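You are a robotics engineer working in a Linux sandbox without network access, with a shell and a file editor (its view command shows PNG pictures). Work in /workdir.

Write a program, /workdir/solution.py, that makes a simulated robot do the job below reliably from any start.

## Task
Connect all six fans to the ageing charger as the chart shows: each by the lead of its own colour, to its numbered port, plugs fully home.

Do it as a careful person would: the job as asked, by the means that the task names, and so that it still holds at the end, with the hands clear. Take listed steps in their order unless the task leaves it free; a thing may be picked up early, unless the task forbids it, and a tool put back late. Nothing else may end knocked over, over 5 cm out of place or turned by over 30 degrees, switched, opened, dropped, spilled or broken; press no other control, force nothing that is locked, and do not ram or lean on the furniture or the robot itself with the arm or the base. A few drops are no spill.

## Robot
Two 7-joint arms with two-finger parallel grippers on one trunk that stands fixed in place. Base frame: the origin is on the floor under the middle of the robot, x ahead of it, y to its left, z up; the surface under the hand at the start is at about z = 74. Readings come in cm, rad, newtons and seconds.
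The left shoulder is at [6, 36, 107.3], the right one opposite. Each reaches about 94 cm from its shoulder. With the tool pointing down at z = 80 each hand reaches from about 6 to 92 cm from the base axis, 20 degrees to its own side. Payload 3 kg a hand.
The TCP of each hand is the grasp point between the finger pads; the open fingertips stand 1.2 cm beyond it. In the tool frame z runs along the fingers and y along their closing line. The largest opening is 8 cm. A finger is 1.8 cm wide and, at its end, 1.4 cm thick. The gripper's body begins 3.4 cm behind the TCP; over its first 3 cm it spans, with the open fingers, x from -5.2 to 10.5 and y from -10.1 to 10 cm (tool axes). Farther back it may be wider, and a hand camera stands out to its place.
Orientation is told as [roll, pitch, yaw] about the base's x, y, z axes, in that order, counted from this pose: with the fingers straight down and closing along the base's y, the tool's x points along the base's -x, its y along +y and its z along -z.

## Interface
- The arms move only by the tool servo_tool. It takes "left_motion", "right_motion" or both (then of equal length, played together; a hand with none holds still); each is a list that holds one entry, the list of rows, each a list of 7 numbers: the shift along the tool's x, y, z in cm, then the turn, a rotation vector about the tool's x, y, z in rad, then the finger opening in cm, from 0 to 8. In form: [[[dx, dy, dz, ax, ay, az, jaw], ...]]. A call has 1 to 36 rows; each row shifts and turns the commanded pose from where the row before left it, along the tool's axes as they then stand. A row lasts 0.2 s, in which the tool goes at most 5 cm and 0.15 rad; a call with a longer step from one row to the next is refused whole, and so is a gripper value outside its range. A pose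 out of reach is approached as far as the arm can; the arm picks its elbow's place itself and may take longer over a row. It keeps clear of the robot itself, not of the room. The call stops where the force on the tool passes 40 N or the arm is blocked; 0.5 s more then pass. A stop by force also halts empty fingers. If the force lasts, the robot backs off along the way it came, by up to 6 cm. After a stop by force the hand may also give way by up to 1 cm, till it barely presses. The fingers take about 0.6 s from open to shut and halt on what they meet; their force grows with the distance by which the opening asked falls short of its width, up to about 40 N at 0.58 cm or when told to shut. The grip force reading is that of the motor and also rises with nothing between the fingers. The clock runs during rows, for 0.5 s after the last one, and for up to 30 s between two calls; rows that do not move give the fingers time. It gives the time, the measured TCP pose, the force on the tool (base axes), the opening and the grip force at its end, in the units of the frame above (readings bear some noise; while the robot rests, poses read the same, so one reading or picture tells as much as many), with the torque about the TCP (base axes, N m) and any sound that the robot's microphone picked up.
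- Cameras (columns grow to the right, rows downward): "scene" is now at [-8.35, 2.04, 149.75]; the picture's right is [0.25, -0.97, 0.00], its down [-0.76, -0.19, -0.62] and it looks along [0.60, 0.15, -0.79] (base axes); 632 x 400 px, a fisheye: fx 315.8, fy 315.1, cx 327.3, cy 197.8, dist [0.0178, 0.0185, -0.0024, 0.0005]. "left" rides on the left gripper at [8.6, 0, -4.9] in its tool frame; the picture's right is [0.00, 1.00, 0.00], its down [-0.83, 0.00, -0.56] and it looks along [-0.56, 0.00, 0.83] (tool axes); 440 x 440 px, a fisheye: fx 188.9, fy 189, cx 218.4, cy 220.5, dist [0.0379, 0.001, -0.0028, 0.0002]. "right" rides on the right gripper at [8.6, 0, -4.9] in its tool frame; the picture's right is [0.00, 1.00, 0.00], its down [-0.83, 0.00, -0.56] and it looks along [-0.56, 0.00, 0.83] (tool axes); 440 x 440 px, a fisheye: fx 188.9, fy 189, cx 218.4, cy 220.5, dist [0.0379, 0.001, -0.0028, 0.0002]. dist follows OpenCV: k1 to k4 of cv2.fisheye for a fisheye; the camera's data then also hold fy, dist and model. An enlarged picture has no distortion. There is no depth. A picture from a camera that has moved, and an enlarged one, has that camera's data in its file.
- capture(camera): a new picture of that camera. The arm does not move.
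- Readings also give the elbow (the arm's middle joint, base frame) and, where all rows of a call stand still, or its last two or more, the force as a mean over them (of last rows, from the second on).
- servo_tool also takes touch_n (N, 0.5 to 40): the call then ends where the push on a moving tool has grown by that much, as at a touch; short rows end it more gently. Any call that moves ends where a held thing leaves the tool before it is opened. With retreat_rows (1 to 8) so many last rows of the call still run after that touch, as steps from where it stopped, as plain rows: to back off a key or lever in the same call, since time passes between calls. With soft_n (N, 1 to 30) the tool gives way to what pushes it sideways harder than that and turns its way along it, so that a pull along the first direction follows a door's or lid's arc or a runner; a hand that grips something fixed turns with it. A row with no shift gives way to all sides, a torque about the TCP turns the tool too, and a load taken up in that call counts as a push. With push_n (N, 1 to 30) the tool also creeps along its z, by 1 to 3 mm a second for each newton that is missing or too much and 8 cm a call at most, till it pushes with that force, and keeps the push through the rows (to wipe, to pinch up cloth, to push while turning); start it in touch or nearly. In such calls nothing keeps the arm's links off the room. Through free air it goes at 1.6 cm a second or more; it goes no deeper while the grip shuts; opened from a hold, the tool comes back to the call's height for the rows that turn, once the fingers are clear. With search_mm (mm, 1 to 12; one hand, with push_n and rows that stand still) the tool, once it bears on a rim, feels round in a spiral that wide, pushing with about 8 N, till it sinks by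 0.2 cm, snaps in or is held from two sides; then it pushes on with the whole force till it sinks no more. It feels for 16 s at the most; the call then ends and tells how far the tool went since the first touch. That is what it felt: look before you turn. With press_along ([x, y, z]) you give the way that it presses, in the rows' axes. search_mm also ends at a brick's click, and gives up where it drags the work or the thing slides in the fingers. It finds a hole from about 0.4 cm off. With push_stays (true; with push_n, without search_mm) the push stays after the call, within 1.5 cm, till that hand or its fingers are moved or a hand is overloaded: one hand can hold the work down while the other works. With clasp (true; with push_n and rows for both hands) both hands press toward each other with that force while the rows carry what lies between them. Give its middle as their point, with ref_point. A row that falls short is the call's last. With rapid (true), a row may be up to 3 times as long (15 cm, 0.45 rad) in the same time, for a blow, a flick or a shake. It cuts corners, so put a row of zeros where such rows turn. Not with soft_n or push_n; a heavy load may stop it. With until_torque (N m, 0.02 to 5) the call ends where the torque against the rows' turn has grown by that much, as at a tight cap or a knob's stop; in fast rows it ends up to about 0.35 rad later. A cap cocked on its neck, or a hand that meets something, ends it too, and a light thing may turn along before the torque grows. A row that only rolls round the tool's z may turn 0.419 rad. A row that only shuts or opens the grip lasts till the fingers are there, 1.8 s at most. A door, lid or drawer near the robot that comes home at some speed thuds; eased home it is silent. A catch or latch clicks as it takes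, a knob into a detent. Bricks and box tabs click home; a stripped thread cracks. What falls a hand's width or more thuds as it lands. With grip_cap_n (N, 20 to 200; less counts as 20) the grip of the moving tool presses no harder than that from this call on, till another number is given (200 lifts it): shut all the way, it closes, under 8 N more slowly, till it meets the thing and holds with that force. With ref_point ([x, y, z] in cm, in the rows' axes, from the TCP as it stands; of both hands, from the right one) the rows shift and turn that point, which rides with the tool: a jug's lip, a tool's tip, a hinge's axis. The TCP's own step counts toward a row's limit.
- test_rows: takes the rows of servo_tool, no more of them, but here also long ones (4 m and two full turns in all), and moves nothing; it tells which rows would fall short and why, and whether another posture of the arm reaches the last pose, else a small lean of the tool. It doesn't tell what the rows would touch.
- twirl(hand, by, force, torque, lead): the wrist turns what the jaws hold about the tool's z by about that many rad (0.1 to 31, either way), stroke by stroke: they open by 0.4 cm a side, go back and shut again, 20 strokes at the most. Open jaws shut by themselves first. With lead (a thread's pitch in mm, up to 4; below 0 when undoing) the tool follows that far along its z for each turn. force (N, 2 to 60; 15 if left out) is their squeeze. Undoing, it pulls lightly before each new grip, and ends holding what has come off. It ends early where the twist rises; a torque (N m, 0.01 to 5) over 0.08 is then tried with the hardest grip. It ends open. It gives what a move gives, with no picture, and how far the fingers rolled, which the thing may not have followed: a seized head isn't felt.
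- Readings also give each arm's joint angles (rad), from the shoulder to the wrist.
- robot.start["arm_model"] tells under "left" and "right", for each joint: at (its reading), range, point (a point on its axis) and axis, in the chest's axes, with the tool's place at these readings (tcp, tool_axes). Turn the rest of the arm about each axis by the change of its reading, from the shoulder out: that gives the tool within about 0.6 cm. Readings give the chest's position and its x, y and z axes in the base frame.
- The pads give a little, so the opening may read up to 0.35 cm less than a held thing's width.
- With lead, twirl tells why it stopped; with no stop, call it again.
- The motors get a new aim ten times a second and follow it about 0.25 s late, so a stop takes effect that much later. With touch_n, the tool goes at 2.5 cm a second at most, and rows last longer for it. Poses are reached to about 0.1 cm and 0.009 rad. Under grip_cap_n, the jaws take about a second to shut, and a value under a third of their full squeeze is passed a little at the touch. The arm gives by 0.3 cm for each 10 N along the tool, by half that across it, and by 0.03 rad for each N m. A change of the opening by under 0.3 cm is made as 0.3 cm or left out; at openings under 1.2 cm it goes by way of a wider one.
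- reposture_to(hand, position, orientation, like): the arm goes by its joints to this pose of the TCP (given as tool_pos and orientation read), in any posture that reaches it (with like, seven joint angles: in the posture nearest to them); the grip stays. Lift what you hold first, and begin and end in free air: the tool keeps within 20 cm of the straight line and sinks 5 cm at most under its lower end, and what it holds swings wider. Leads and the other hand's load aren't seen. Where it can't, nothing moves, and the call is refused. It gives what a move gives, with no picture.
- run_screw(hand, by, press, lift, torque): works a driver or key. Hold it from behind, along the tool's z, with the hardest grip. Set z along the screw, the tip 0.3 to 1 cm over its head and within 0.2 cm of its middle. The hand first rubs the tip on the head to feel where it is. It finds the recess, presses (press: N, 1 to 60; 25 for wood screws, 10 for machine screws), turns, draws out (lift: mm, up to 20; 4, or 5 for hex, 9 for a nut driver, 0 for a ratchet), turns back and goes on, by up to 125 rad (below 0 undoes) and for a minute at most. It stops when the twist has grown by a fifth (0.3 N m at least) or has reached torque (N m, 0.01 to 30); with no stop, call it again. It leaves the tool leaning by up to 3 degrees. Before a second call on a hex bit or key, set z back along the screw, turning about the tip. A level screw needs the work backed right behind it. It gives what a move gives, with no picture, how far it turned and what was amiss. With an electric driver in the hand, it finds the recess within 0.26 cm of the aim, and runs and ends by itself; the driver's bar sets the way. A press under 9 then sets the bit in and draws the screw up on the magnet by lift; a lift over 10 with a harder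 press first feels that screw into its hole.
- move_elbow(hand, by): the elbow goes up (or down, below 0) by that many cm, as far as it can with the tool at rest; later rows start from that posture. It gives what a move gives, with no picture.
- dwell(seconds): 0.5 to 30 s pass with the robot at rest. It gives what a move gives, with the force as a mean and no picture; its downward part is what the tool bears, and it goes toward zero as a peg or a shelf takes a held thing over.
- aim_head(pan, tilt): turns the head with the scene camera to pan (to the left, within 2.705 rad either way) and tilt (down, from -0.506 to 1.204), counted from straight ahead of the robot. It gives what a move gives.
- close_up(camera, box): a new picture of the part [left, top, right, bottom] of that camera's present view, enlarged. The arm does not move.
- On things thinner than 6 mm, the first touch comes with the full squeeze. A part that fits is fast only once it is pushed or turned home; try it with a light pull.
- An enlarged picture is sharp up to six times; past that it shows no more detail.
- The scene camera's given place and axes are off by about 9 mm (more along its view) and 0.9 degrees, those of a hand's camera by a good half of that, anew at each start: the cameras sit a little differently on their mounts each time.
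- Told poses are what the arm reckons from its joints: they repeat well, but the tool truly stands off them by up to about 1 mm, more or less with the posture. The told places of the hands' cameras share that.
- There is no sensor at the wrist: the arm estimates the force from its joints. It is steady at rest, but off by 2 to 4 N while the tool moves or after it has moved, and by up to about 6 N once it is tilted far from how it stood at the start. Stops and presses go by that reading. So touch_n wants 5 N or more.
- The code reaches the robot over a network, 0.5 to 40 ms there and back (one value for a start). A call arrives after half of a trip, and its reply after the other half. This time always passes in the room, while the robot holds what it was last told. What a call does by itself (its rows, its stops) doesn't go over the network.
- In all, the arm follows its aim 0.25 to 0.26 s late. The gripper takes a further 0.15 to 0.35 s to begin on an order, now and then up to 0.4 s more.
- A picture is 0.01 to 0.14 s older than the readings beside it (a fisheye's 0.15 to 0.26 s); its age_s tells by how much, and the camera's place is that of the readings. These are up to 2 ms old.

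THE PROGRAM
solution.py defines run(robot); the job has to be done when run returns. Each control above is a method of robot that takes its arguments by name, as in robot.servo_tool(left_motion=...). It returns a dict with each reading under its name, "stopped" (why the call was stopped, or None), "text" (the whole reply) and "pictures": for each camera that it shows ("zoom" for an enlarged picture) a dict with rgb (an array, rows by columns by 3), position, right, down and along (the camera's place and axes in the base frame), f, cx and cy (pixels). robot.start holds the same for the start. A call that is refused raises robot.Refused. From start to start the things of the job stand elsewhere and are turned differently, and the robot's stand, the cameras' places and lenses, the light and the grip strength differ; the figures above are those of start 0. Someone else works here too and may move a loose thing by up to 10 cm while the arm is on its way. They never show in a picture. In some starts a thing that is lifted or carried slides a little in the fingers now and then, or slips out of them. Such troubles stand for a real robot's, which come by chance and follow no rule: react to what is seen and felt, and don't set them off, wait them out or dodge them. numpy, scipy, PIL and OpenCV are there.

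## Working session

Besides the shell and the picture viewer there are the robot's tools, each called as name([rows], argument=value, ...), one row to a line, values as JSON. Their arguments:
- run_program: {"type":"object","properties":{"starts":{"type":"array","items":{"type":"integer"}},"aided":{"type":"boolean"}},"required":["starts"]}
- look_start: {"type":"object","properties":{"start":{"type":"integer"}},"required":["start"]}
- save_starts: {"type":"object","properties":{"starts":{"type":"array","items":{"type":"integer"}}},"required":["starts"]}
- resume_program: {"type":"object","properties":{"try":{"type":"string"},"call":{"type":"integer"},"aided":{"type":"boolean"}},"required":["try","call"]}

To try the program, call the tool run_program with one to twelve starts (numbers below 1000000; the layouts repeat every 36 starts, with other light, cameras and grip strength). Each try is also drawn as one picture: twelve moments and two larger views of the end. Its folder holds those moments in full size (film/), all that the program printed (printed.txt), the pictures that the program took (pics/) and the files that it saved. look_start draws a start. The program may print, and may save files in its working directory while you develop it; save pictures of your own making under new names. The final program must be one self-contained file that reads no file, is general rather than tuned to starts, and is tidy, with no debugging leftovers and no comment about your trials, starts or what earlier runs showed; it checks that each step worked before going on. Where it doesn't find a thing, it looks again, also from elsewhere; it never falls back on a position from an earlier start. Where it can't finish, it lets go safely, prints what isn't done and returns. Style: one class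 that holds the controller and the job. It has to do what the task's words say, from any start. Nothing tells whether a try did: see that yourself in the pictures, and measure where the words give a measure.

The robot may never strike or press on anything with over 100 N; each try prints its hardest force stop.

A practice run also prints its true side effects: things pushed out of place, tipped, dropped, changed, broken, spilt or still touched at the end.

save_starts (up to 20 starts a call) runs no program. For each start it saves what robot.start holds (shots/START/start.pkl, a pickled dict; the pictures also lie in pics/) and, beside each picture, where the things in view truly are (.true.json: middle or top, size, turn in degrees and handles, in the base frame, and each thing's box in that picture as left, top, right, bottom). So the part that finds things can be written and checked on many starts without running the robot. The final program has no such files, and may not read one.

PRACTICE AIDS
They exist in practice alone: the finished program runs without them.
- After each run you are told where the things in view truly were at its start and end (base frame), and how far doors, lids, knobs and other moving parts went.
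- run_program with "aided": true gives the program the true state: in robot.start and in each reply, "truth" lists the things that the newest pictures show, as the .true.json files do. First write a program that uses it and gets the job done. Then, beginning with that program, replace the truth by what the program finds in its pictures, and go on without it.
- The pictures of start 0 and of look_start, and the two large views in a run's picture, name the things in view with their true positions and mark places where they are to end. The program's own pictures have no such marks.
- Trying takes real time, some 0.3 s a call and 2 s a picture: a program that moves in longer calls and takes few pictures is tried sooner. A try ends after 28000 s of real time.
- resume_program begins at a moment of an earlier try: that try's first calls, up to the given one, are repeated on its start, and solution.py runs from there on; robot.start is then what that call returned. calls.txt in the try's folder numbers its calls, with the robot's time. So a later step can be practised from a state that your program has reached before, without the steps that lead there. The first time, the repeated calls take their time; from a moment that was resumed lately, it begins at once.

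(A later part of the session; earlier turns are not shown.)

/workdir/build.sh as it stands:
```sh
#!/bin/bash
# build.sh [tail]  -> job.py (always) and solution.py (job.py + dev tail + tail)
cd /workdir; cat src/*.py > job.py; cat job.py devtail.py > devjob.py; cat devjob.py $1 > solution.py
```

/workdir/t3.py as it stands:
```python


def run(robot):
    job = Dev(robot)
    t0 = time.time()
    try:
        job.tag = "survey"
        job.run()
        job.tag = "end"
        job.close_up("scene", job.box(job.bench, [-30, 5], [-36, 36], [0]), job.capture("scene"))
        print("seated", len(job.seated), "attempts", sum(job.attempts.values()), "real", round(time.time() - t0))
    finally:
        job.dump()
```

View /workdir/tmp/m.png

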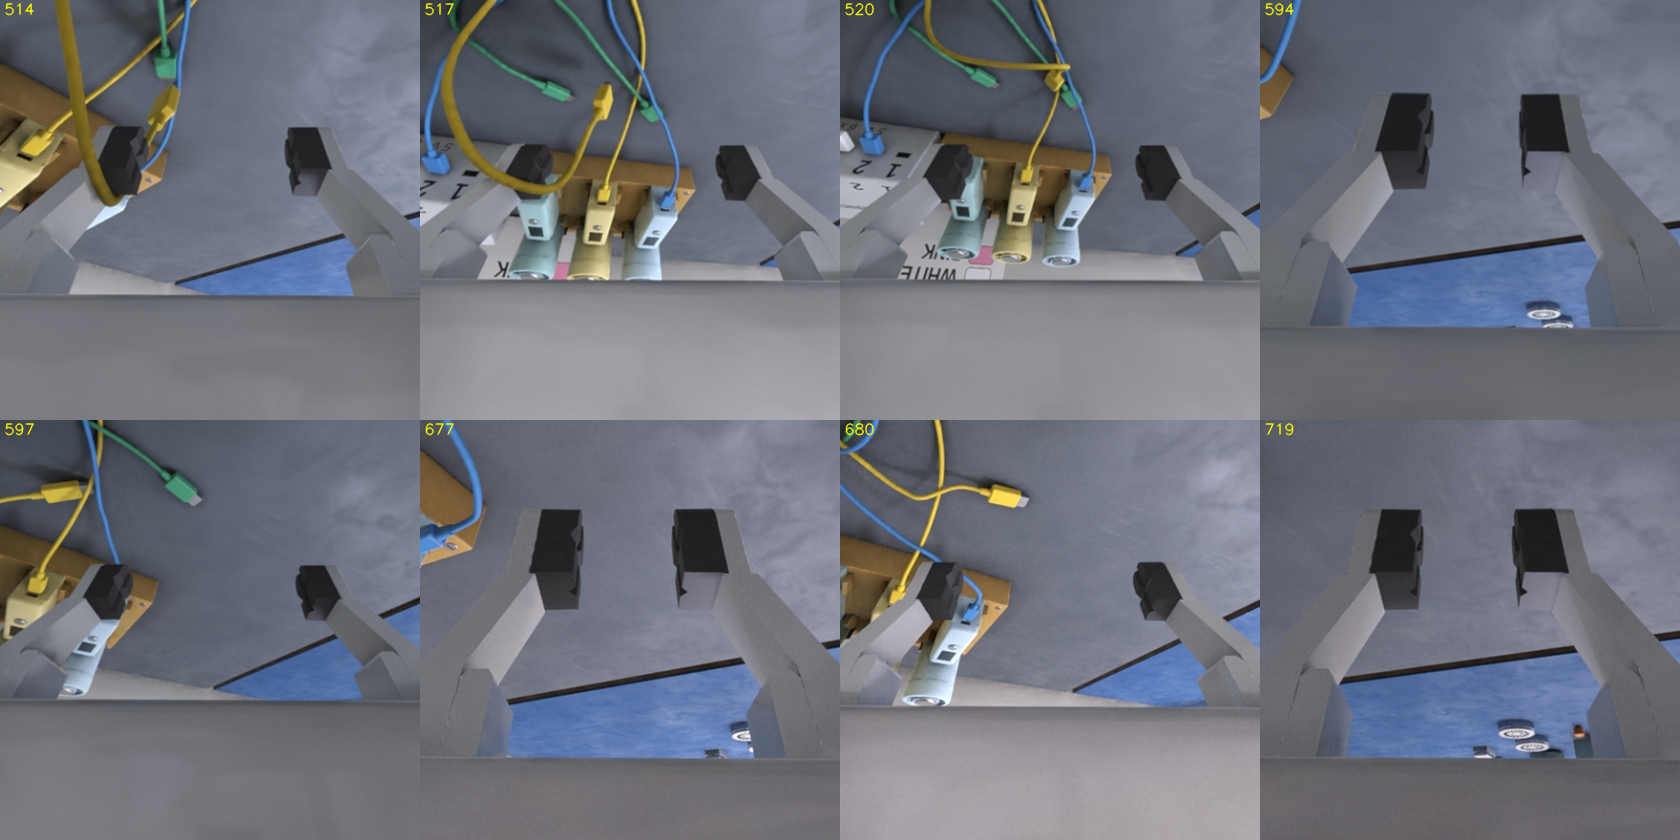

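```bash
cd /workdir && ./build.sh t3.py && python3 mkfinal.py
```

```text
const TM_CCORR
const INTER_LINEAR
const MORPH_CLOSE
const INTER_AREA
const TCP
1449 lines; longest 120 ; over 130: 0
```

run_program(starts=[371,365,406,442,415,451,413,407,401,449,443,478])

```text
start 371: the program ran to its end; ended at 660 s after 506 calls; force stops 0; side effects: none; picture: runs/061_start371/film.png
truly, at the start (base frame, cm): blue charge lead middle [40.9, 30.3, 74.2]; blue wide plug middle [53.5, 24.4, 74.4], turned -107.0 degrees; blue narrow plug middle [54.6, 28.3, 74.4], turned -107.0 degrees; yellow charge lead middle [45.6, 21.6, 74.3]; yellow wide plug middle [58.6, 18.7, 74.4], turned -103.0 degrees; yellow narrow plug middle [59.5, 22.6, 74.4], turned -103.0 degrees; green charge lead middle [44.4, 13.1, 74.2]; green wide plug middle [57.2, 7.6, 74.4], turned -105.0 degrees; green narrow plug middle [58.2, 11.4, 74.4], turned -105.0 degrees; purple charge lead middle [48.5, -1.9, 74.2]; purple wide plug middle [62.4, -0.7, 74.4], turned -93.0 degrees; purple narrow plug middle [62.0, -4.6, 74.4], turned -95.0 degrees; white charge lead middle [46.1, -7.1, 74.3]; white wide plug middle [59.4, -11.7, 74.4], turned -116.0 degrees; white narrow plug middle [57.3, -15.2, 74.4], turned -118.0 degrees; pink charge lead middle [41.2, -28.1, 74.2]
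truly, at the end (base frame, cm): blue charge lead middle [54.6, 18.7, 76.1]; blue wide plug middle [66.7, 6.5, 78.0], turned -90.0 degrees; blue narrow plug middle [66.9, 30.5, 79.0], turned -90.0 degrees; yellow charge lead middle [56.0, 12.1, 76.4]; yellow wide plug middle [66.7, 0.5, 77.9], turned -90.0 degrees; yellow narrow plug middle [66.9, 23.5, 79.0], turned -90.0 degrees; green charge lead middle [53.5, 14.0, 75.8]; green wide plug middle [66.7, 9.5, 78.0], turned -90.0 degrees; green narrow plug middle [66.9, 16.5, 79.0], turned -90.0 degrees; purple charge lead middle [54.8, -7.7, 75.8]; purple wide plug middle [66.7, -5.5, 77.9], turned -90.0 degrees; purple narrow plug middle [66.9, -12.5, 79.0], turned -90.0 degrees; white charge lead middle [54.5, -8.2, 76.0]; white wide plug middle [66.8, 3.5, 78.0], turned -90.0 degrees; white narrow plug middle [66.9, -19.5, 79.0], turned -90.0 degrees; pink charge lead middle [54.7, -14.8, 76.2]
All six fans are connected as the chart shows.
seated 12 attempts 13 real 904

start 365: the program ran to its end; ended at 610 s after 475 calls; force stops 0; side effects: none; picture: runs/061_start365/film.png
truly, at the start (base frame, cm): blue charge lead middle [37.8, 14.4, 74.2]; blue wide plug middle [51.6, 12.6, 74.4], turned -89.0 degrees; blue narrow plug middle [51.5, 16.6, 74.4], turned -89.0 degrees; yellow charge lead middle [40.9, -1.6, 74.2]; yellow wide plug middle [54.8, -0.5, 74.4], turned -77.0 degrees; yellow narrow plug middle [53.9, 3.4, 74.4], turned -77.0 degrees; green charge lead middle [40.3, -10.5, 74.4]; green wide plug middle [54.0, -10.5, 74.4], turned -90.0 degrees; green narrow plug middle [53.7, -6.6, 74.4], turned -85.0 degrees; purple charge lead middle [43.2, -13.0, 74.3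]; purple wide plug middle [57.3, -14.5, 74.4], turned -98.0 degrees; purple narrow plug middle [55.9, -18.0, 74.4], turned -106.0 degrees; white charge lead middle [43.5, -16.2, 74.5]; white wide plug middle [56.7, -22.8, 74.4], turned -124.0 degrees; white narrow plug middle [52.8, -25.0, 74.4], turned -116.0 degrees; pink charge lead middle [38.3, -41.7, 74.2]
truly, at the end (base frame, cm): blue charge lead middle [49.6, 3.8, 76.2]; blue wide plug middle [61.8, -8.5, 78.0], turned -90.0 degrees; blue narrow plug middle [61.9, 15.5, 79.0], turned -90.0 degrees; yellow charge lead middle [49.6, -2.7, 76.0]; yellow wide plug middle [61.7, -14.5, 78.0], turned -91.0 degrees; yellow narrow plug middle [61.9, 8.5, 79.0], turned -90.0 degrees; green charge lead middle [48.4, -1.8, 75.8]; green wide plug middle [61.7, -5.5, 77.9], turned -90.0 degrees; green narrow plug middle [61.9, 1.5, 79.0], turned -90.0 degrees; purple charge lead middle [48.6, -23.4, 75.6]; purple wide plug middle [61.7, -20.5, 78.0], turned -90.0 degrees; purple narrow plug middle [61.9, -27.6, 79.0], turned -90.0 degrees; white charge lead middle [49.5, -22.9, 76.1]; white wide plug middle [61.7, -11.4, 78.0], turned -92.0 degrees; white narrow plug middle [61.9, -34.5, 79.0], turned -90.0 degrees; pink charge lead middle [49.7, -29.7, 76.2]
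All six fans are connected as the chart shows.
seated 12 attempts 12 real 821

start 406: the program ran to its end; ended at 1226 s after 894 calls; force stops 0; side effects: none; picture: runs/061_start406/film.png
truly, at the start (base frame, cm): blue charge lead middle [45.5, 21.7, 74.2]; blue wide plug middle [57.1, 13.9, 74.4], turned -116.0 degrees; blue narrow plug middle [58.8, 17.5, 74.4], turned -116.0 degrees; yellow charge lead middle [43.0, 8.3, 74.2]; yellow wide plug middle [56.7, 5.7, 74.4], turned -92.0 degrees; yellow narrow plug middle [56.8, 9.7, 74.4], turned -92.0 degrees; green charge lead middle [44.1, -1.9, 74.3]; green wide plug middle [58.2, -2.3, 74.4], turned -86.0 degrees; green narrow plug middle [57.3, 1.4, 74.4], turned -74.0 degrees; purple charge lead middle [45.0, -8.1, 74.2]; purple wide plug middle [58.2, -9.9, 74.4], turned -93.0 degrees; purple narrow plug middle [57.9, -13.7, 74.4], turned -101.0 degrees; white charge lead middle [44.2, -27.1, 74.2]; white wide plug middle [55.1, -18.4, 74.4], turned -60.0 degrees; white narrow plug middle [57.1, -21.8, 74.4], turned -60.0 degrees; pink charge lead middle [45.5, -41.6, 74.2]
truly, at the end (base frame, cm): blue charge lead middle [49.7, 8.7, 76.0]; blue wide plug middle [61.7, -3.5, 78.0], turned -90.0 degrees; blue narrow plug middle [61.9, 20.5, 79.0], turned -90.0 degrees; yellow charge lead middle [49.7, 2.2, 75.6]; yellow wide plug middle [61.7, -9.5, 77.9], turned -92.0 degrees; yellow narrow plug middle [61.9, 13.5, 79.0], turned -90.0 degrees; green charge lead middle [52.3, -6.1, 75.2]; green wide plug middle [59.7, -2.7, 74.4], turned 0.0 degrees; green narrow plug middle [61.9, 6.4, 79.0], turned -90.0 degrees; purple charge lead middle [51.8, -17.2, 75.8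]; purple wide plug middle [61.7, -15.5, 78.0], turned -90.0 degrees; purple narrow plug middle [61.9, -22.5, 79.0], turned -90.0 degrees; white charge lead middle [51.2, -18.0, 75.9]; white wide plug middle [61.8, -6.5, 78.0], turned -90.0 degrees; white narrow plug middle [61.9, -29.4, 79.0], turned -91.0 degrees; pink charge lead middle [52.7, -23.9, 76.8]
Not done: the green lead is not fully home in the charger.
seated 11 attempts 37 real 1452

start 442: the program ran to its end; ended at 1360 s after 973 calls; force stops 2, the hardest at 40 N; side effects: none; picture: runs/061_start442/film.png
truly, at the start (base frame, cm): blue charge lead middle [45.5, 21.7, 74.2]; blue wide plug middle [57.1, 13.9, 74.4], turned -116.0 degrees; blue narrow plug middle [58.8, 17.5, 74.4], turned -116.0 degrees; yellow charge lead middle [43.0, 8.3, 74.2]; yellow wide plug middle [56.7, 5.8, 74.4], turned -92.0 degrees; yellow narrow plug middle [56.8, 9.7, 74.4], turned -92.0 degrees; green charge lead middle [44.1, -1.9, 74.3]; green wide plug middle [58.2, -2.3, 74.4], turned -86.0 degrees; green narrow plug middle [57.3, 1.4, 74.4], turned -74.0 degrees; purple charge lead middle [45.0, -8.0, 74.2]; purple wide plug middle [58.2, -9.9, 74.4], turned -93.0 degrees; purple narrow plug middle [57.9, -13.7, 74.4], turned -101.0 degrees; white charge lead middle [44.2, -27.0, 74.2]; white wide plug middle [55.1, -18.4, 74.4], turned -60.0 degrees; white narrow plug middle [57.1, -21.8, 74.4], turned -60.0 degrees; pink charge lead middle [45.5, -41.6, 74.2]
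truly, at the end (base frame, cm): blue charge lead middle [49.6, 8.7, 76.0]; blue wide plug middle [61.7, -3.5, 78.0], turned -90.0 degrees; blue narrow plug middle [61.9, 20.4, 79.0], turned -90.0 degrees; yellow charge lead middle [49.8, 2.7, 75.8]; yellow wide plug middle [61.8, -9.5, 78.0], turned -90.0 degrees; yellow narrow plug middle [61.9, 13.5, 79.0], turned -90.0 degrees; green charge lead middle [49.0, 0.6, 75.7]; green wide plug middle [61.7, -0.5, 78.0], turned -90.0 degrees; green narrow plug middle [61.9, 6.5, 79.0], turned -90.0 degrees; purple charge lead middle [49.4, -3.5, 75.6]; purple wide plug middle [61.8, -15.5, 78.0], turned -90.0 degrees; purple narrow plug middle [41.8, 14.1, 74.9], turned 36.0 degrees; white charge lead middle [50.7, -14.5, 75.8]; white wide plug middle [61.7, -6.4, 78.0], turned -93.0 degrees; white narrow plug middle [61.9, -29.4, 79.0], turned -90.0 degrees; pink charge lead middle [49.9, -24.4, 75.6]
Not done: the purple lead is not fully home in its fan.
seated 11 attempts 34 real 1628

start 415: the program ran to its end; ended at 681 s after 511 calls; force stops 0; side effects: none; picture: runs/061_start415/film.png
truly, at the start (base frame, cm): blue charge lead middle [45.2, 13.5, 74.2]; blue wide plug middle [58.3, 8.8, 74.4], turned -101.0 degrees; blue narrow plug middle [59.1, 12.8, 74.4], turned -101.0 degrees; yellow charge lead middle [53.4, 13.4, 74.3]; yellow wide plug middle [67.0, 14.2, 74.4], turned -79.0 degrees; yellow narrow plug middle [66.2, 18.2, 74.4], turned -79.0 degrees; green charge lead middle [57.5, -0.3, 74.3]; green wide plug middle [69.7, 6.3, 74.4], turned -54.0 degrees; green narrow plug middle [67.3, 9.5, 74.4], turned -54.0 degrees; purple charge lead middle [52.4, -3.1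, 74.3]; purple wide plug middle [66.2, -5.0, 74.4], turned -106.0 degrees; purple narrow plug middle [65.1, -9.0, 74.4], turned -105.0 degrees; white charge lead middle [48.2, -15.9, 74.3]; white wide plug middle [62.1, -13.0, 74.4], turned -88.0 degrees; white narrow plug middle [61.8, -16.9, 74.4], turned -90.0 degrees; pink charge lead middle [47.8, -19.5, 74.3]
truly, at the end (base frame, cm): blue charge lead middle [59.8, 11.8, 76.1]; blue wide plug middle [71.7, 1.4, 78.0], turned -87.0 degrees; blue narrow plug middle [71.9, 25.5, 79.0], turned -90.0 degrees; yellow charge lead middle [59.8, 9.1, 76.1]; yellow wide plug middle [71.7, -4.5, 78.0], turned -90.0 degrees; yellow narrow plug middle [71.9, 18.5, 79.0], turned -90.0 degrees; green charge lead middle [59.9, 3.3, 76.1]; green wide plug middle [71.7, 4.5, 78.1], turned -92.0 degrees; green narrow plug middle [71.9, 11.5, 79.0], turned -90.0 degrees; purple charge lead middle [59.3, -10.2, 75.7]; purple wide plug middle [71.7, -10.5, 78.0], turned -91.0 degrees; purple narrow plug middle [71.9, -17.5, 79.0], turned -90.0 degrees; white charge lead middle [59.5, -13.4, 76.1]; white wide plug middle [71.7, -1.6, 78.0], turned -88.0 degrees; white narrow plug middle [71.9, -24.6, 79.0], turned -90.0 degrees; pink charge lead middle [59.7, -19.1, 76.1]
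All six fans are connected as the chart shows.
seated 12 attempts 16 real 917

start 451: the program ran to its end; ended at 818 s after 603 calls; force stops 0; side effects: none; picture: runs/061_start451/film.png
truly, at the start (base frame, cm): blue charge lead middle [45.2, 13.5, 74.2]; blue wide plug middle [58.3, 8.8, 74.4], turned -101.0 degrees; blue narrow plug middle [59.1, 12.8, 74.4], turned -101.0 degrees; yellow charge lead middle [53.4, 13.4, 74.3]; yellow wide plug middle [67.0, 14.2, 74.4], turned -79.0 degrees; yellow narrow plug middle [66.2, 18.2, 74.4], turned -79.0 degrees; green charge lead middle [57.5, -0.3, 74.3]; green wide plug middle [69.7, 6.3, 74.4], turned -54.0 degrees; green narrow plug middle [67.3, 9.5, 74.4], turned -54.0 degrees; purple charge lead middle [52.4, -3.1, 74.3]; purple wide plug middle [66.2, -5.0, 74.4], turned -106.0 degrees; purple narrow plug middle [65.1, -9.0, 74.4], turned -105.0 degrees; white charge lead middle [48.2, -15.9, 74.3]; white wide plug middle [62.1, -13.0, 74.4], turned -88.0 degrees; white narrow plug middle [61.8, -16.9, 74.4], turned -90.0 degrees; pink charge lead middle [47.8, -19.5, 74.3]
truly, at the end (base frame, cm): blue charge lead middle [59.9, 11.7, 76.0]; blue wide plug middle [71.7, 1.4, 77.9], turned -87.0 degrees; blue narrow plug middle [71.9, 25.5, 79.0], turned -90.0 degrees; yellow charge lead middle [59.6, 8.8, 76.1]; yellow wide plug middle [71.8, -4.5, 78.0], turned -90.0 degrees; yellow narrow plug middle [71.9, 18.5, 79.0], turned -90.0 degrees; green charge lead middle [59.3, 4.4, 75.7]; green wide plug middle [71.8, 4.5, 78.0], turned -90.0 degrees; green narrow plug middle [71.9, 11.5, 79.0], turned -90.0 degrees; purple charge lead middle [61.7, -10.6, 75.8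]; purple wide plug middle [71.7, -10.5, 78.0], turned -90.0 degrees; purple narrow plug middle [71.9, -17.5, 79.0], turned -90.0 degrees; white charge lead middle [62.4, -13.6, 76.5]; white wide plug middle [71.7, -1.5, 78.0], turned -90.0 degrees; white narrow plug middle [71.9, -24.4, 79.0], turned -91.0 degrees; pink charge lead middle [60.0, -20.4, 76.0]
All six fans are connected as the chart shows.
seated 12 attempts 17 real 1078

start 413: the program ran to its end; ended at 681 s after 522 calls; force stops 0; side effects: none; picture: runs/061_start413/film.png
truly, at the start (base frame, cm): blue charge lead middle [37.3, 18.9, 74.1]; blue wide plug middle [50.7, 22.6, 74.4], turned -66.0 degrees; blue narrow plug middle [49.1, 26.3, 74.4], turned -66.0 degrees; yellow charge lead middle [46.6, 16.9, 74.2]; yellow wide plug middle [60.3, 19.8, 74.4], turned -70.0 degrees; yellow narrow plug middle [58.9, 23.5, 74.4], turned -70.0 degrees; green charge lead middle [48.9, 7.4, 74.2]; green wide plug middle [62.0, 2.6, 74.4], turned -102.0 degrees; green narrow plug middle [62.8, 6.6, 74.4], turned -102.0 degrees; purple charge lead middle [48.8, -7.0, 74.2]; purple wide plug middle [61.9, -2.1, 74.4], turned -78.0 degrees; purple narrow plug middle [62.7, -6.0, 74.4], turned -80.0 degrees; white charge lead middle [49.1, -5.9, 74.3]; white wide plug middle [61.1, -12.8, 74.4], turned -125.0 degrees; white narrow plug middle [58.8, -16.0, 74.4], turned -125.0 degrees; pink charge lead middle [45.0, -19.5, 74.2]
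truly, at the end (base frame, cm): blue charge lead middle [54.7, 17.1, 76.2]; blue wide plug middle [66.7, 6.4, 78.0], turned -89.0 degrees; blue narrow plug middle [66.9, 30.4, 79.0], turned -90.0 degrees; yellow charge lead middle [54.7, 13.1, 76.2]; yellow wide plug middle [66.8, 0.5, 78.0], turned -90.0 degrees; yellow narrow plug middle [66.9, 23.4, 79.0], turned -90.0 degrees; green charge lead middle [53.5, 14.0, 75.8]; green wide plug middle [66.7, 9.6, 78.0], turned -93.0 degrees; green narrow plug middle [66.9, 16.4, 79.0], turned -90.0 degrees; purple charge lead middle [53.8, -8.8, 75.6]; purple wide plug middle [66.7, -5.6, 78.0], turned -87.0 degrees; purple narrow plug middle [66.9, -12.5, 79.0], turned -90.0 degrees; white charge lead middle [55.8, -10.6, 76.2]; white wide plug middle [66.7, 3.5, 77.9], turned -90.0 degrees; white narrow plug middle [66.9, -19.5, 79.0], turned -90.0 degrees; pink charge lead middle [54.7, -14.7, 76.2]
All six fans are connected as the chart shows.
seated 12 attempts 15 real 964

start 407: the program ran to its end; ended at 586 s after 450 calls; force stops 0; side effects: none; picture: runs/061_start407/film.png
truly, at the start (base frame, cm): blue charge lead middle [40.9, 30.3, 74.2]; blue wide plug middle [53.5, 24.4, 74.4], turned -107.0 degrees; blue narrow plug middle [54.6, 28.3, 74.4], turned -107.0 degrees; yellow charge lead middle [45.6, 21.6, 74.3]; yellow wide plug middle [58.6, 18.7, 74.4], turned -103.0 degrees; yellow narrow plug middle [59.5, 22.6, 74.4], turned -103.0 degrees; green charge lead middle [44.4, 13.1, 74.2]; green wide plug middle [57.2, 7.6, 74.4], turned -105.0 degrees; green narrow plug middle [58.2, 11.5, 74.4], turned -105.0 degrees; purple charge lead middle [48.5, -1.9,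 74.2]; purple wide plug middle [62.4, -0.7, 74.4], turned -93.0 degrees; purple narrow plug middle [62.0, -4.6, 74.4], turned -95.0 degrees; white charge lead middle [46.1, -7.1, 74.3]; white wide plug middle [59.4, -11.7, 74.4], turned -116.0 degrees; white narrow plug middle [57.3, -15.2, 74.4], turned -118.0 degrees; pink charge lead middle [41.2, -28.1, 74.2]
truly, at the end (base frame, cm): blue charge lead middle [54.5, 18.5, 76.2]; blue wide plug middle [66.7, 6.6, 78.0], turned -94.0 degrees; blue narrow plug middle [66.9, 30.5, 79.0], turned -90.0 degrees; yellow charge lead middle [56.0, 12.4, 76.5]; yellow wide plug middle [66.7, 0.5, 78.0], turned -89.0 degrees; yellow narrow plug middle [66.9, 23.5, 79.0], turned -90.0 degrees; green charge lead middle [53.6, 14.7, 75.7]; green wide plug middle [66.7, 9.6, 78.0], turned -94.0 degrees; green narrow plug middle [66.9, 16.5, 79.0], turned -90.0 degrees; purple charge lead middle [54.9, -6.8, 75.7]; purple wide plug middle [66.7, -5.5, 78.0], turned -90.0 degrees; purple narrow plug middle [66.9, -12.4, 79.0], turned -90.0 degrees; white charge lead middle [54.5, -8.0, 76.0]; white wide plug middle [66.7, 3.4, 78.1], turned -88.0 degrees; white narrow plug middle [66.9, -19.4, 79.0], turned -90.0 degrees; pink charge lead middle [54.7, -14.8, 76.1]
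All six fans are connected as the chart shows.
seated 12 attempts 12 real 791

start 401: the program ran to its end; ended at 586 s after 457 calls; force stops 0; side effects: none; picture: runs/061_start401/film.png
truly, at the start (base frame, cm): blue charge lead middle [37.8, 14.4, 74.2]; blue wide plug middle [51.6, 12.6, 74.4], turned -89.0 degrees; blue narrow plug middle [51.5, 16.6, 74.4], turned -89.0 degrees; yellow charge lead middle [40.9, -1.6, 74.2]; yellow wide plug middle [54.8, -0.5, 74.4], turned -77.0 degrees; yellow narrow plug middle [53.9, 3.4, 74.4], turned -77.0 degrees; green charge lead middle [40.3, -10.5, 74.4]; green wide plug middle [54.0, -10.5, 74.4], turned -90.0 degrees; green narrow plug middle [53.7, -6.5, 74.4], turned -85.0 degrees; purple charge lead middle [43.2, -13.0, 74.3]; purple wide plug middle [57.3, -14.5, 74.4], turned -98.0 degrees; purple narrow plug middle [55.9, -18.0, 74.4], turned -106.0 degrees; white charge lead middle [43.5, -16.2, 74.5]; white wide plug middle [56.7, -22.8, 74.4], turned -124.0 degrees; white narrow plug middle [52.8, -25.0, 74.4], turned -116.0 degrees; pink charge lead middle [38.3, -41.7, 74.2]
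truly, at the end (base frame, cm): blue charge lead middle [49.6, 3.8, 76.2]; blue wide plug middle [61.8, -8.5, 78.0], turned -90.0 degrees; blue narrow plug middle [61.9, 15.6, 79.0], turned -90.0 degrees; yellow charge lead middle [49.6, -2.6, 76.0]; yellow wide plug middle [61.7, -14.5, 77.9], turned -90.0 degrees; yellow narrow plug middle [61.9, 8.6, 79.0], turned -90.0 degrees; green charge lead middle [48.4, -1.8, 75.8]; green wide plug middle [61.7, -5.5, 78.0], turned -90.0 degrees; green narrow plug middle [61.9, 1.6, 79.0], turned -90.0 degrees; purple charge lead middle [48.6, -23.3, 75.6]; purple wide plug middle [61.7, -20.5, 78.0], turned -89.0 degrees; purple narrow plug middle [61.9, -27.5, 79.0], turned -90.0 degrees; white charge lead middle [49.6, -22.9, 76.0]; white wide plug middle [61.7, -11.5, 78.0], turned -91.0 degrees; white narrow plug middle [61.9, -34.5, 79.0], turned -90.0 degrees; pink charge lead middle [49.7, -29.7, 76.3]
All six fans are connected as the chart shows.
seated 12 attempts 12 real 847

start 449: the program ran to its end; ended at 680 s after 511 calls; force stops 0; side effects: none; picture: runs/061_start449/film.png
truly, at the start (base frame, cm): blue charge lead middle [37.3, 18.9, 74.1]; blue wide plug middle [50.7, 22.6, 74.4], turned -66.0 degrees; blue narrow plug middle [49.1, 26.3, 74.4], turned -66.0 degrees; yellow charge lead middle [46.6, 17.0, 74.2]; yellow wide plug middle [60.3, 19.8, 74.4], turned -70.0 degrees; yellow narrow plug middle [58.9, 23.5, 74.4], turned -70.0 degrees; green charge lead middle [48.9, 7.4, 74.2]; green wide plug middle [62.0, 2.6, 74.4], turned -102.0 degrees; green narrow plug middle [62.8, 6.6, 74.4], turned -102.0 degrees; purple charge lead middle [48.8, -7.0, 74.2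]; purple wide plug middle [61.9, -2.1, 74.4], turned -78.0 degrees; purple narrow plug middle [62.7, -6.0, 74.4], turned -80.0 degrees; white charge lead middle [49.1, -5.9, 74.3]; white wide plug middle [61.1, -12.8, 74.4], turned -125.0 degrees; white narrow plug middle [58.8, -16.0, 74.4], turned -125.0 degrees; pink charge lead middle [45.0, -19.5, 74.2]
truly, at the end (base frame, cm): blue charge lead middle [54.6, 18.4, 75.8]; blue wide plug middle [66.7, 6.5, 77.8], turned -90.0 degrees; blue narrow plug middle [66.9, 30.5, 79.0], turned -90.0 degrees; yellow charge lead middle [54.5, 12.2, 76.2]; yellow wide plug middle [66.8, 0.5, 78.0], turned -90.0 degrees; yellow narrow plug middle [66.9, 23.5, 79.0], turned -90.0 degrees; green charge lead middle [53.4, 12.9, 75.8]; green wide plug middle [66.7, 9.6, 78.0], turned -94.0 degrees; green narrow plug middle [66.9, 16.4, 79.0], turned -90.0 degrees; purple charge lead middle [54.0, -7.6, 75.6]; purple wide plug middle [66.7, -5.6, 78.0], turned -86.0 degrees; purple narrow plug middle [66.9, -12.5, 79.0], turned -90.0 degrees; white charge lead middle [55.9, -10.1, 75.9]; white wide plug middle [66.7, 3.5, 78.0], turned -90.0 degrees; white narrow plug middle [66.9, -19.6, 79.0], turned -90.0 degrees; pink charge lead middle [54.7, -14.8, 76.1]
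All six fans are connected as the chart shows.
seated 12 attempts 15 real 916

start 443: the program ran to its end; ended at 624 s after 481 calls; force stops 0; side effects: none; picture: runs/061_start443/film.png
truly, at the start (base frame, cm): blue charge lead middle [40.9, 30.3, 74.2]; blue wide plug middle [53.5, 24.4, 74.4], turned -107.0 degrees; blue narrow plug middle [54.6, 28.3, 74.4], turned -107.0 degrees; yellow charge lead middle [45.6, 21.6, 74.3]; yellow wide plug middle [58.6, 18.7, 74.4], turned -103.0 degrees; yellow narrow plug middle [59.5, 22.6, 74.4], turned -103.0 degrees; green charge lead middle [44.4, 13.1, 74.2]; green wide plug middle [57.2, 7.6, 74.4], turned -105.0 degrees; green narrow plug middle [58.2, 11.4, 74.4], turned -105.0 degrees; purple charge lead middle [48.5, -1.9, 74.2]; purple wide plug middle [62.4, -0.7, 74.4], turned -93.0 degrees; purple narrow plug middle [62.0, -4.6, 74.4], turned -95.0 degrees; white charge lead middle [46.1, -7.1, 74.3]; white wide plug middle [59.4, -11.7, 74.4], turned -116.0 degrees; white narrow plug middle [57.3, -15.2, 74.4], turned -118.0 degrees; pink charge lead middle [41.2, -28.1, 74.2]
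truly, at the end (base frame, cm): blue charge lead middle [54.6, 18.8, 76.1]; blue wide plug middle [66.8, 6.5, 78.0], turned -90.0 degrees; blue narrow plug middle [66.9, 30.5, 79.0], turned -90.0 degrees; yellow charge lead middle [56.0, 12.1, 76.4]; yellow wide plug middle [66.7, 0.5, 77.9], turned -90.0 degrees; yellow narrow plug middle [66.9, 23.4, 79.0], turned -90.0 degrees; green charge lead middle [53.5, 14.0, 75.8]; green wide plug middle [66.7, 9.5, 78.0], turned -92.0 degrees; green narrow plug middle [66.9, 16.5, 79.0], turned -90.0 degrees; purple charge lead middle [55.0, -7.1, 75.7]; purple wide plug middle [66.7, -5.5, 77.9], turned -90.0 degrees; purple narrow plug middle [66.9, -12.5, 79.0], turned -90.0 degrees; white charge lead middle [54.6, -8.2, 75.9]; white wide plug middle [66.7, 3.5, 78.0], turned -90.0 degrees; white narrow plug middle [66.9, -19.5, 79.0], turned -90.0 degrees; pink charge lead middle [54.6, -14.9, 76.1]
All six fans are connected as the chart shows.
seated 12 attempts 13 real 875

start 478: the program ran to its end; ended at 939 s after 723 calls; force stops 0; side effects: none; picture: runs/061_start478/film.png
truly, at the start (base frame, cm): blue charge lead middle [45.5, 21.7, 74.2]; blue wide plug middle [57.1, 13.9, 74.4], turned -116.0 degrees; blue narrow plug middle [58.8, 17.5, 74.4], turned -116.0 degrees; yellow charge lead middle [43.0, 8.3, 74.2]; yellow wide plug middle [56.7, 5.7, 74.4], turned -92.0 degrees; yellow narrow plug middle [56.8, 9.7, 74.4], turned -92.0 degrees; green charge lead middle [44.1, -1.9, 74.3]; green wide plug middle [58.2, -2.3, 74.4], turned -86.0 degrees; green narrow plug middle [57.3, 1.4, 74.4], turned -74.0 degrees; purple charge lead middle [45.0, -8.1, 74.2]; purple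 wide plug middle [58.2, -9.9, 74.4], turned -93.0 degrees; purple narrow plug middle [57.9, -13.7, 74.4], turned -101.0 degrees; white charge lead middle [44.2, -27.1, 74.2]; white wide plug middle [55.1, -18.4, 74.4], turned -60.0 degrees; white narrow plug middle [57.1, -21.8, 74.4], turned -60.0 degrees; pink charge lead middle [45.5, -41.6, 74.2]
truly, at the end (base frame, cm): blue charge lead middle [49.7, 8.2, 76.1]; blue wide plug middle [61.7, -3.6, 78.0], turned -86.0 degrees; blue narrow plug middle [61.9, 20.5, 79.0], turned -90.0 degrees; yellow charge lead middle [49.9, 1.2, 75.7]; yellow wide plug middle [61.7, -9.5, 77.9], turned -90.0 degrees; yellow narrow plug middle [61.9, 13.5, 79.0], turned -90.0 degrees; green charge lead middle [49.8, -1.0, 75.8]; green wide plug middle [61.7, -0.5, 78.0], turned -91.0 degrees; green narrow plug middle [61.9, 6.4, 79.0], turned -90.0 degrees; purple charge lead middle [50.5, -13.6, 75.7]; purple wide plug middle [61.7, -15.5, 78.0], turned -90.0 degrees; purple narrow plug middle [61.9, -22.5, 79.0], turned -91.0 degrees; white charge lead middle [49.5, -18.5, 75.7]; white wide plug middle [61.6, -6.7, 77.8], turned -84.0 degrees; white narrow plug middle [61.9, -29.5, 79.0], turned -90.0 degrees; pink charge lead middle [49.8, -25.2, 76.0]
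All six fans are connected as the chart shows.
seated 12 attempts 20 real 1176
```

```bash
cd /workdir; python3 brief.py -a 061_start406 | cut -c1-330
```

```text
## 061_start406
#33 pink N R s1.00 @-3.6 -34.5 0.4 rpy 0.1 -0.0 0.1 | g 0.0 -0.8 0.1 w1.10 | h s1.00 0.79 -0.95 rpy 0.00 -0.02 0.00 | p 0.16 0.16 15N ok
#62 white N R s0.95 @-5.9 -13.7 0.6 rpy -0.7 -0.0 0.5 [#70 topple -1.0 0.071 [(False, True), (False, True)]] | g 2.1 -1.2 0.1 INDIRECT anchor -23 -23 18 tangled w1.09 | lay -11.8 -1.3 1.1
#83 purple N R s1.00 @-5.0 -5.7 0.4 rpy -0.0 -0.0 -0.2 | g 0.0 -0.8 0.1 w1.10 | h s0.95 0.83 -0.94 rpy -0.00 -0.02 0.00 | p 0.18 0.18 14N ok
#110 purple W R s1.00 @-4.8 -1.8 0.4 rpy -0.0 0.0 -0.1 | g 0.0 -1.1 0.1 w1.51 | h s1.00 1.22 -0.93 rpy 0.00 -0.01 0.00 | p 0.11 0.11 19N ok
#138 white N R s0.86 @-12.0 -2.5 0.5 rpy -0.1 0.1 1.2 | g 1.8 -1.2 0.4 entry 0.5 -1.0 w1.10 | h s0.57 2.09 -0.90 rpy -0.00 -0.06 -0.03 | lay -12.9 -3.5 1.2 [PADS 0.06 0.00]
#175 white N R s0.82 @-12.5 -2.4 0.5 rpy -0.0 0.1 1.2 | g 1.4 -0.1 0.5 w1.09 | h s0.96 0.04 -1.19 rpy 0.00 -0.03 -0.00 | p 0.15 0.15 13N ok
#206 blue N L s1.00 @-4.1 25.5 0.4 rpy 0.0 -0.0 -0.4 | g 2.1 -1.8 0.1 INDIRECT anchor -22 34 18 w1.09 | lay -8.8 31.6 -0.2
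#228 blue N L s1.00 @-6.5 31.4 0.3 rpy 0.0 -0.0 -0.4 | g 0.0 -0.8 0.1 w1.10 | h s1.00 0.77 -0.97 rpy -0.00 -0.02 0.00 | p 0.22 0.21 12N ok
#255 yellow N L s1.00 @-6.1 17.8 0.3 rpy 0.0 -0.0 -0.0 | g 0.0 -0.8 0.1 w1.12 | h s1.00 0.78 -0.96 rpy 0.00 -0.01 0.00 | p 0.26 0.26 12N ok
#282 yellow W L s1.00 @-6.3 13.7 0.4 rpy -0.0 0.0 -0.0 | g 0.0 -1.1 0.1 w1.51 | h s1.00 1.13 -0.92 rpy 0.00 -0.00 -0.00 | p 0.06 0.06 14N ok
#310 green N L s1.00 @-6.3 7.9 0.3 rpy 0.0 -0.0 0.9 | g 3.5 -0.5 0.1 INDIRECT skew-1.1 anchor -16 -9 18 w1.10 | lay -10.1 9.9 0.9
#331 green N L s1.00 @-9.6 10.3 0.4 rpy 0.0 0.0 0.9 | g 0.0 -0.8 0.1 w1.12 | h s1.00 0.72 -0.85 rpy -0.00 -0.03 0.00 | p 0.13 0.13 12N ok
#358 white W L s0.77 @-7.7 -9.9 0.4 rpy 0.0 0.0 0.1 | g 3.7 -4.0 0.1 INDIRECT anchor -24 -17 18 entry 0.0 -0.5 w0.22 unhook-4.5 | lay -16.6 -6.4 1.0
#384 white W [#389 heard pop] L s0.77 @-14.2 -2.1 0.7 rpy -0.6 0.0 0.4 | g 0.0 -1.8 0.2 down -0.03 -0.05 0.26 w1.00 | lay -15.8 -2.8 0.4
#420 purple N R s1.00 @-14.2 -13.2 0.4 rpy 0.1 0.0 -1.2 | g 0.0 -0.8 0.2 w1.12 | h s1.00 0.79 -0.84 rpy -0.00 -0.03 0.00 | p 0.16 0.16 14N ok
#451 green W R s1.00 @-3.5 5.1 0.4 rpy 0.0 0.0 1.5 | g  INDIRECT
#459 green W L s0.99 @-3.4 5.1 0.4 rpy -0.0 0.0 1.5 | g  INDIRECT
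#468 green W R s0.99 @-3.4 5.1 0.4 rpy -0.0 0.0 1.5 | g  INDIRECT
#477 green W L s1.00 @-3.5 5.1 0.4 rpy 0.0 0.0 1.5 | g  INDIRECT
#486 pink W R s0.97 @-3.9 -30.5 0.4 rpy 0.1 0.0 0.0 | g 0.0 -1.8 0.1 entry 0.0 -0.5 w1.00 | lay -5.7 -30.5 0.0
#512 pink W R s0.96 @-3.2 -30.1 0.4 rpy 0.0 -0.0 -0.2 | g 3.7 -4.0 0.1 INDIRECT anchor -21 -27 18 entry 0.0 -0.5 w0.20 | lay -11.4 -36.3 -0.5
#538 pink W R s1.00 @-7.2 -38.7 0.5 rpy 0.0 0.1 -0.5 | g 0.0 -1.8 0.3 w1.51 | h s1.00 1.85 -0.82 rpy 0.00 -0.01 0.01 | p 0.03 0.04 16N ok
#567 white W R s0.67 @-13.9 -2.1 0.7 rpy -0.6 0.1 0.5 | g 3.7 -4.0 0.1 INDIRECT skew0.1 anchor -19 -18 18 tangled entry -0.5 0.0 w0.20 unhook-4.5 | lay -14.0 5.0 1.2 [PADS 0.13 0.00] 
     #610 seat pink n s1.00 -0.04 0.19 -0.00 -0.03 -0.13
#610 green W R s1.00 @-3.3 5.3 0.4 rpy -0.0 0.0 1.6 | g  INDIRECT
#618 white W R s0.90 @-11.8 9.6 0.7 rpy 0.0 0.2 1.1 | g 0.0 -1.8 0.8 entry 0.0 0.0 w1.51 | h s0.94 1.88 -0.91 rpy 0.00 0.02 0.04 | p -0.11 0.01 30N FAIL [press whiw 0.07 snap]
#665 blue W R s0.89 @-5.9 22.0 0.4 rpy 0.0 0.0 -0.4 | g 0.9 -1.8 0.1 skew0.1 entry -0.0 0.5 w1.55 unhook-3.2 | h s1.00 1.86 -0.88 rpy 0.00 -0.01 -0.16 | p 0.06 0.07 18N ok
#701 green W L s0.88 @-3.3 5.2 0.4 rpy -0.1 0.0 1.6 | g  INDIRECT
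#710 green W R s0.86 @-3.3 5.3 0.4 rpy -0.0 0.0 1.6 | g  INDIRECT
#719 green W L s0.86 @-3.3 5.2 0.4 rpy -0.0 -0.0 1.6 | g  INDIRECT
#728 green W R s0.86 @-3.3 5.2 0.4 rpy -0.0 0.0 1.6 | g  INDIRECT
#737 green W L s0.87 @-3.3 5.2 0.4 rpy -0.0 0.0 1.6 | g  INDIRECT
#746 green W R s0.85 @-3.3 5.3 0.4 rpy -0.0 0.0 1.6 | g  INDIRECT
#755 green W L s0.87 @-3.3 5.2 0.4 rpy -0.0 -0.0 1.6 | g  INDIRECT
#764 green W R s0.86 @-3.3 5.3 0.4 rpy 0.0 0.0 1.6 | g  INDIRECT
#773 green W L s0.87 @-3.3 5.2 0.4 rpy -0.0 0.0 1.6 | g  INDIRECT
#782 green W R s0.87 @-3.3 5.2 0.4 rpy -0.0 0.0 1.6 | g  INDIRECT
#791 green W L s0.87 @-3.3 5.2 0.4 rpy -0.1 0.0 1.6 | g  INDIRECT 
     #817 seat pink n s1.00 -0.05 0.18 -0.00 -0.03 -0.13 [press blun 0.14] [press whiw 0.08] [press purw 0.08] [press pinn -0.70]
```

```bash
cd /workdir && python3 brief.py -a 061_start442 | cut -c1-330; python3 brief.py 061_start478 | cut -c1-330
```

```text
## 061_start442
#37 blue N L s1.00 @-4.1 25.5 0.4 rpy 0.0 0.0 -0.4 | g 2.1 -1.8 0.1 INDIRECT anchor -22 34 18 w1.12 | lay -8.8 31.6 -0.2
#58 blue N L s1.00 @-6.5 31.4 0.3 rpy -0.0 -0.0 -0.4 | g 0.0 -0.8 0.1 w1.09 | h s1.00 0.71 -1.05 rpy -0.00 -0.01 -0.00 | p 0.10 0.10 16N ok
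#85 yellow N L s1.00 @-6.1 17.8 0.3 rpy 0.0 -0.0 -0.0 | g 0.0 -0.8 0.1 w1.12 | h s1.00 0.74 -1.00 rpy -0.00 -0.01 -0.00 | p 0.16 0.16 17N ok
#112 pink N R s1.00 @-3.6 -34.5 0.4 rpy 0.0 -0.0 0.1 | g 0.0 -0.8 0.1 w1.09 | h s1.00 0.75 -1.02 rpy 0.00 -0.01 -0.00 | p 0.17 0.17 17N ok
#144 white N R s0.96 @-5.9 -13.7 0.5 rpy -0.7 -0.0 0.5 [#154 topple -1.0 0.405 [(False, True), (False, True)]] | g 2.1 -1.2 0.1 INDIRECT anchor -23 -23 18 tangled w1.09 | lay -8.4 -18.4 0.3
#167 white N
#176 white N R s1.00 @-6.9 -18.0 0.4 rpy -0.2 0.0 0.4 | g 0.0 -0.8 0.1 w1.12 | h s0.89 0.65 -0.88 rpy -0.00 0.01 -0.00 | p 0.12 0.12 15N ok
#203 purple W R s1.00 @-4.8 -1.8 0.4 rpy 0.0 0.0 -0.0 | g 0.0 -1.1 0.1 w1.52 | h s1.00 1.10 -0.91 rpy -0.00 -0.00 -0.00 | p 0.02 0.02 15N ok
#231 white W R s0.90 @-7.9 -10.4 0.4 rpy 0.0 0.0 0.5 | g 0.0 -1.1 0.1 w1.52 | h s1.00 1.02 -0.90 rpy -0.00 0.00 0.00 | p 0.01 0.03 21N ok
#259 purple N R s0.88 @-4.1 -6.0 0.4 rpy 0.0 -0.0 0.1 | g 0.4 -1.6 0.1 entry -0.0 2.5 w0.46 unhook-4.3 | lay -5.6 -6.1 0.1
#284 purple N R s0.93 @-3.0 -6.3 0.4 rpy 0.1 0.0 0.3 | g 3.3 -3.0 0.2 INDIRECT anchor -21 -8 18 entry 0.0 0.0 w0.18 | lay -10.2 -4.9 0.3
#310 purple N R s0.99 @-5.9 -3.5 0.9 rpy 1.5 0.3 0.1 [#318 topple -1.0 -4.882 [(True_, True), (True_, True)]] [#320 stop row 8 ( touch 6] [#321 toppled [-0.018 0.203 0.21 ] [-1.9 4. 8.8]]
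#322 purple N R s1.00 @-5.0 -3.5 0.8 rpy -0.9 0.1 0.4 | g 2.1 -1.2 0.3 INDIRECT anchor -22 -7 18 tangled w0.64 | lay -12.9 17.1 1.2 [PADS 0.08 0.00]
#364 yellow W R s1.00 @-6.4 13.8 0.4 rpy 0.0 0.0 -0.0 | g 0.0 -1.8 0.1 w1.52 | h s1.00 1.76 -0.91 rpy -0.00 -0.01 0.01 | p 0.03 0.03 14N ok
#393 green N R s1.00 @-5.6 9.4 0.4 rpy 0.0 -0.0 0.2 | g 1.0 -1.2 0.1 entry 0.0 0.0 w1.09 | h s1.00 1.08 -0.94 rpy -0.00 -0.01 -0.00 | p 0.16 0.15 15N ok
#424 green W R s1.00 @-2.2 6.4 0.4 rpy 0.0 0.0 0.2 | g 3.9 -4.0 0.1 INDIRECT anchor -12 3 10 w0.22 unhook-1.8 | lay -11.2 9.5 0.5
#446 green W R s1.00 @-6.0 11.0 0.5 rpy 0.0 0.1 1.0 | g 2.9 -0.7 0.2 INDIRECT skew-0.6 anchor -21 2 18 entry 0.0 -0.0 w1.54 | lay -19.5 19.1 1.2
#476 pink W R s0.96 @-3.8 -30.5 0.4 rpy 0.1 0.0 0.0 | g 0.0 -1.8 0.1 entry -0.0 -0.5 w1.00 | lay -5.6 -30.5 0.0
#503 pink W R s0.96 @-3.1 -30.1 0.4 rpy 0.0 0.0 -0.2 | g 4.1 -5.0 0.1 INDIRECT skew-0.1 anchor -21 -33 18 entry 0.5 -1.0 w0.20 unhook-4.5 | lay -12.4 -28.2 0.5
#529 pink W R s0.87 @-6.0 -27.3 0.5 rpy 0.0 0.1 -0.1 | g 0.1 -1.8 0.4 entry -0.0 2.0 w1.52 unhook-4.5 | h s1.00 1.81 -0.90 rpy -0.00 0.03 -0.01 | p -0.19 0.13 21N ok
#565 green W R s1.00 @-18.5 21.0 0.6 rpy 0.0 0.2 1.8 | g 0.0 -1.1 0.5 w1.52 | h s1.00 1.05 -0.93 rpy -0.00 -0.01 0.00 | p 0.06 0.06 12N ok
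#593 purple N R s1.00 @-9.1 3.5 1.1 rpy -0.8 0.4 1.1 [#605 topple -1.0 -2.782 [(False, True), (False, False)]] | g 2.4 -1.8 1.4 INDIRECT skew-0.4 anchor -2 -12 18 tangled entry -0.0 1.0
#621 blue W R s0.90 @-5.9 22.0 0.4 rpy 0.0 0.0 -0.4 | g 0.9 -1.8 0.1 skew0.1 entry 0.0 0.5 w1.54 unhook-3.2 | h s1.00 1.74 -0.90 rpy -0.00 0.00 -0.16 | p -0.01 -0.01 17N ok
#657 purple N R s1.00 @-8.4 3.6 1.1 rpy -0.7 0.4 1.1 [#665 topple -1.0 -2.567 [(False, True), (False, True)]] | g 2.8 -0.5 0.7 INDIRECT skew-0.5 anchor -20 -1 18 tangled entry -0.5 0.0 w0.64 unhook-1.6 | lay -11.9 21.0 1.2 [PADS 0.07 0.00]
#708 purple N R s0.98 @-12.4 19.7 1.0 rpy -1.5 0.4 1.2 [#716 topple -1.0 -4.095 [(True_, True), (False, False)]] | g 2.0 -0.5 0.6 INDIRECT anchor -14 2 18 tangled entry 0.0 1.0 w0.64 | lay -15.7 26.5 1.7 [PADS 0.00 0.05]
#754 purple N R s0.98 @-16.1 24.0 1.0 rpy -1.4 0.3 1.5 [#764 topple -1.0 -3.62 [(True_, True), (True_, False)]] | g 2.1 0.9 0.3 INDIRECT anchor -12 6 18 tangled w0.64 | lay -18.5 26.6 1.9
#777 purple N R s0.99 @-18.0 23.1 1.1 rpy -1.4 0.4 1.6 [#787 topple -1.0 -3.97 [(True_, True), (True_, False)]] | g 2.1 0.9 0.4 INDIRECT anchor -12 6 18 tangled w0.64 | lay -22.7 23.9 2.1
#800 purple N R s1.00 @-21.9 22.2 0.9 rpy -1.4 0.3 1.9 [#808 topple -1.0 -3.377 [(True_, True), (True_, True)]] [#810 stop row 8 ( touch 6] [#811 toppled [0.075 0.01 0.24 ] [-1.7 -2.3 10.4]]
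#812 purple N R s0.96 @-21.5 22.3 0.9 rpy -0.3 0.2 2.0 | g 0.0 -0.8 0.7 w0.62 | lay -21.3 21.8 2.0 [#827 stop row 8 ( touch 7]
#831 purple N R s0.99 @-21.4 22.3 0.9 rpy -1.3 0.1 1.9 [#839 topple -1.0 -3.125 [(True_, True), (True_, True)]] [#841 stop row 7 ( touch 6] [#842 stop row 21 LIMIT 22] [#842 toppled [-0.037 0.15 0.29 ] [0.5 0.3 2.2]]
#843 purple N R s0.94 @-21.5 22.2 0.9 rpy -0.1 0.2 2.0 | g 1.9 -1.6 1.0 w0.61 | lay -21.0 21.0 2.0
#862 purple N R s1.00 @-21.6 22.3 0.9 rpy -1.4 0.2 1.9 [#870 topple -1.0 -3.208 [(True_, True), (True_, True)]] [#872 stop row 7 ( touch 6] [#873 toppled [0.041 0.141 0.25 ] [-2.2 -1. 9.3]]
#874 purple N R s0.94 @-21.3 22.3 0.9 rpy -0.1 0.2 2.0 | g 2.0 -0.1 0.7 w0.61 | lay -21.3 22.4 2.0 [#889 stop row 8 ( touch 7]
#893 purple N R s1.00 @-21.2 22.5 0.9 rpy -1.2 0.1 1.9 [#901 topple -1.0 -2.943 [(True_, True), (True_, True)]] [#903 stop row 6 ( touch 6] [#904 stop row 24 LIMIT 22] [#904 toppled [-0.012 -0.089 0.27 ] [ 0.8 -1.9 2.1]] [press purw 0.12] [press yelw 0.08]
## 061_start478
#144 blue N L s1.00 @-4.1 25.5 0.4 rpy 0.1 0.0 -0.4 | g 2.1 -1.8 0.1 INDIRECT anchor -22 34 18 w1.14 | lay -8.8 31.6 -0.2
#275 green W L s1.00 @-4.6 4.7 0.4 rpy -0.0 0.0 0.9 | g 4.5 -3.0 0.1 INDIRECT skew-0.8 anchor -20 -4 17 entry 0.0 0.0 [#297 stop row 4 ( touch 7] down 0.00 -0.01 0.84
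#301 green W L s1.00 @-4.5 4.7 0.4 rpy -0.0 0.0 0.9 | g 5.0 -5.0 0.1 INDIRECT skew-0.6 anchor -20 -4 18 entry 1.0 1.0 w0.23 | lay -13.6 6.0 0.9
#330 green W R s1.00 @-8.1 5.6 1.0 rpy 0.6 0.2 1.9 | g 5.0 -6.0 2.1 INDIRECT skew-1.2 anchor -7 -2 8 tangled entry 1.0 1.5
#356 green W R s1.00 @-8.1 5.6 1.0 rpy 0.5 0.2 1.9 | g 5.2 -4.0 1.6 INDIRECT skew-1.3 anchor -7 -2 8 tangled entry -0.0 0.0
#422 pink W R s0.98 @-3.8 -30.5 0.4 rpy 0.0 0.0 0.0 | g 3.7 -4.0 0.1 INDIRECT anchor -22 -35 18 entry 0.5 -1.0 [#439 stop row 6 ( touch 7] down -0.02 0.06 0.30
#444 pink W R s0.95 @-3.6 -30.6 0.4 rpy 0.1 0.0 -0.1 | g 4.7 -6.0 0.1 INDIRECT skew-0.2 anchor -22 -34 18 entry -1.5 1.5 w0.23 unhook-4.5 | lay -13.6 -28.9 0.5
#470 pink W R s0.89 @-6.4 -28.6 0.5 rpy 0.0 0.1 -0.3 | g 0.0 -1.8 0.3 entry -1.0 0.5 w1.52 unhook-3.4 | h s1.00 1.65 -1.05 rpy 0.00 0.06 0.00 | p -0.35 -0.28 25N FAIL [press pinw 0.12 snap]
#517 green W R s1.00 @-6.9 6.1 0.6 rpy 0.0 0.2 1.5 | g 3.5 -0.5 0.5 INDIRECT skew-1.1 anchor -8 -1 7 entry -0.0 -0.0 w2.85 | lay -18.7 17.0 1.2
#592 green W R s0.95 @-17.4 18.2 0.6 rpy 0.0 0.2 2.1 | g 0.0 -1.8 0.7 w1.52 unhook-0.7 | h s1.00 1.88 -0.87 rpy 0.00 -0.01 0.00 | p 0.21 0.21 13N ok 
     #631 seat white w s0.99 -0.17 -0.00 0.11 -0.09 0.19 [press whiw 0.17] [press purw -0.62] 
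     #681 seat yellow w s1.00 -0.12 0.08 -0.05 -0.07 -0.18 [press yelw 0.16]
```

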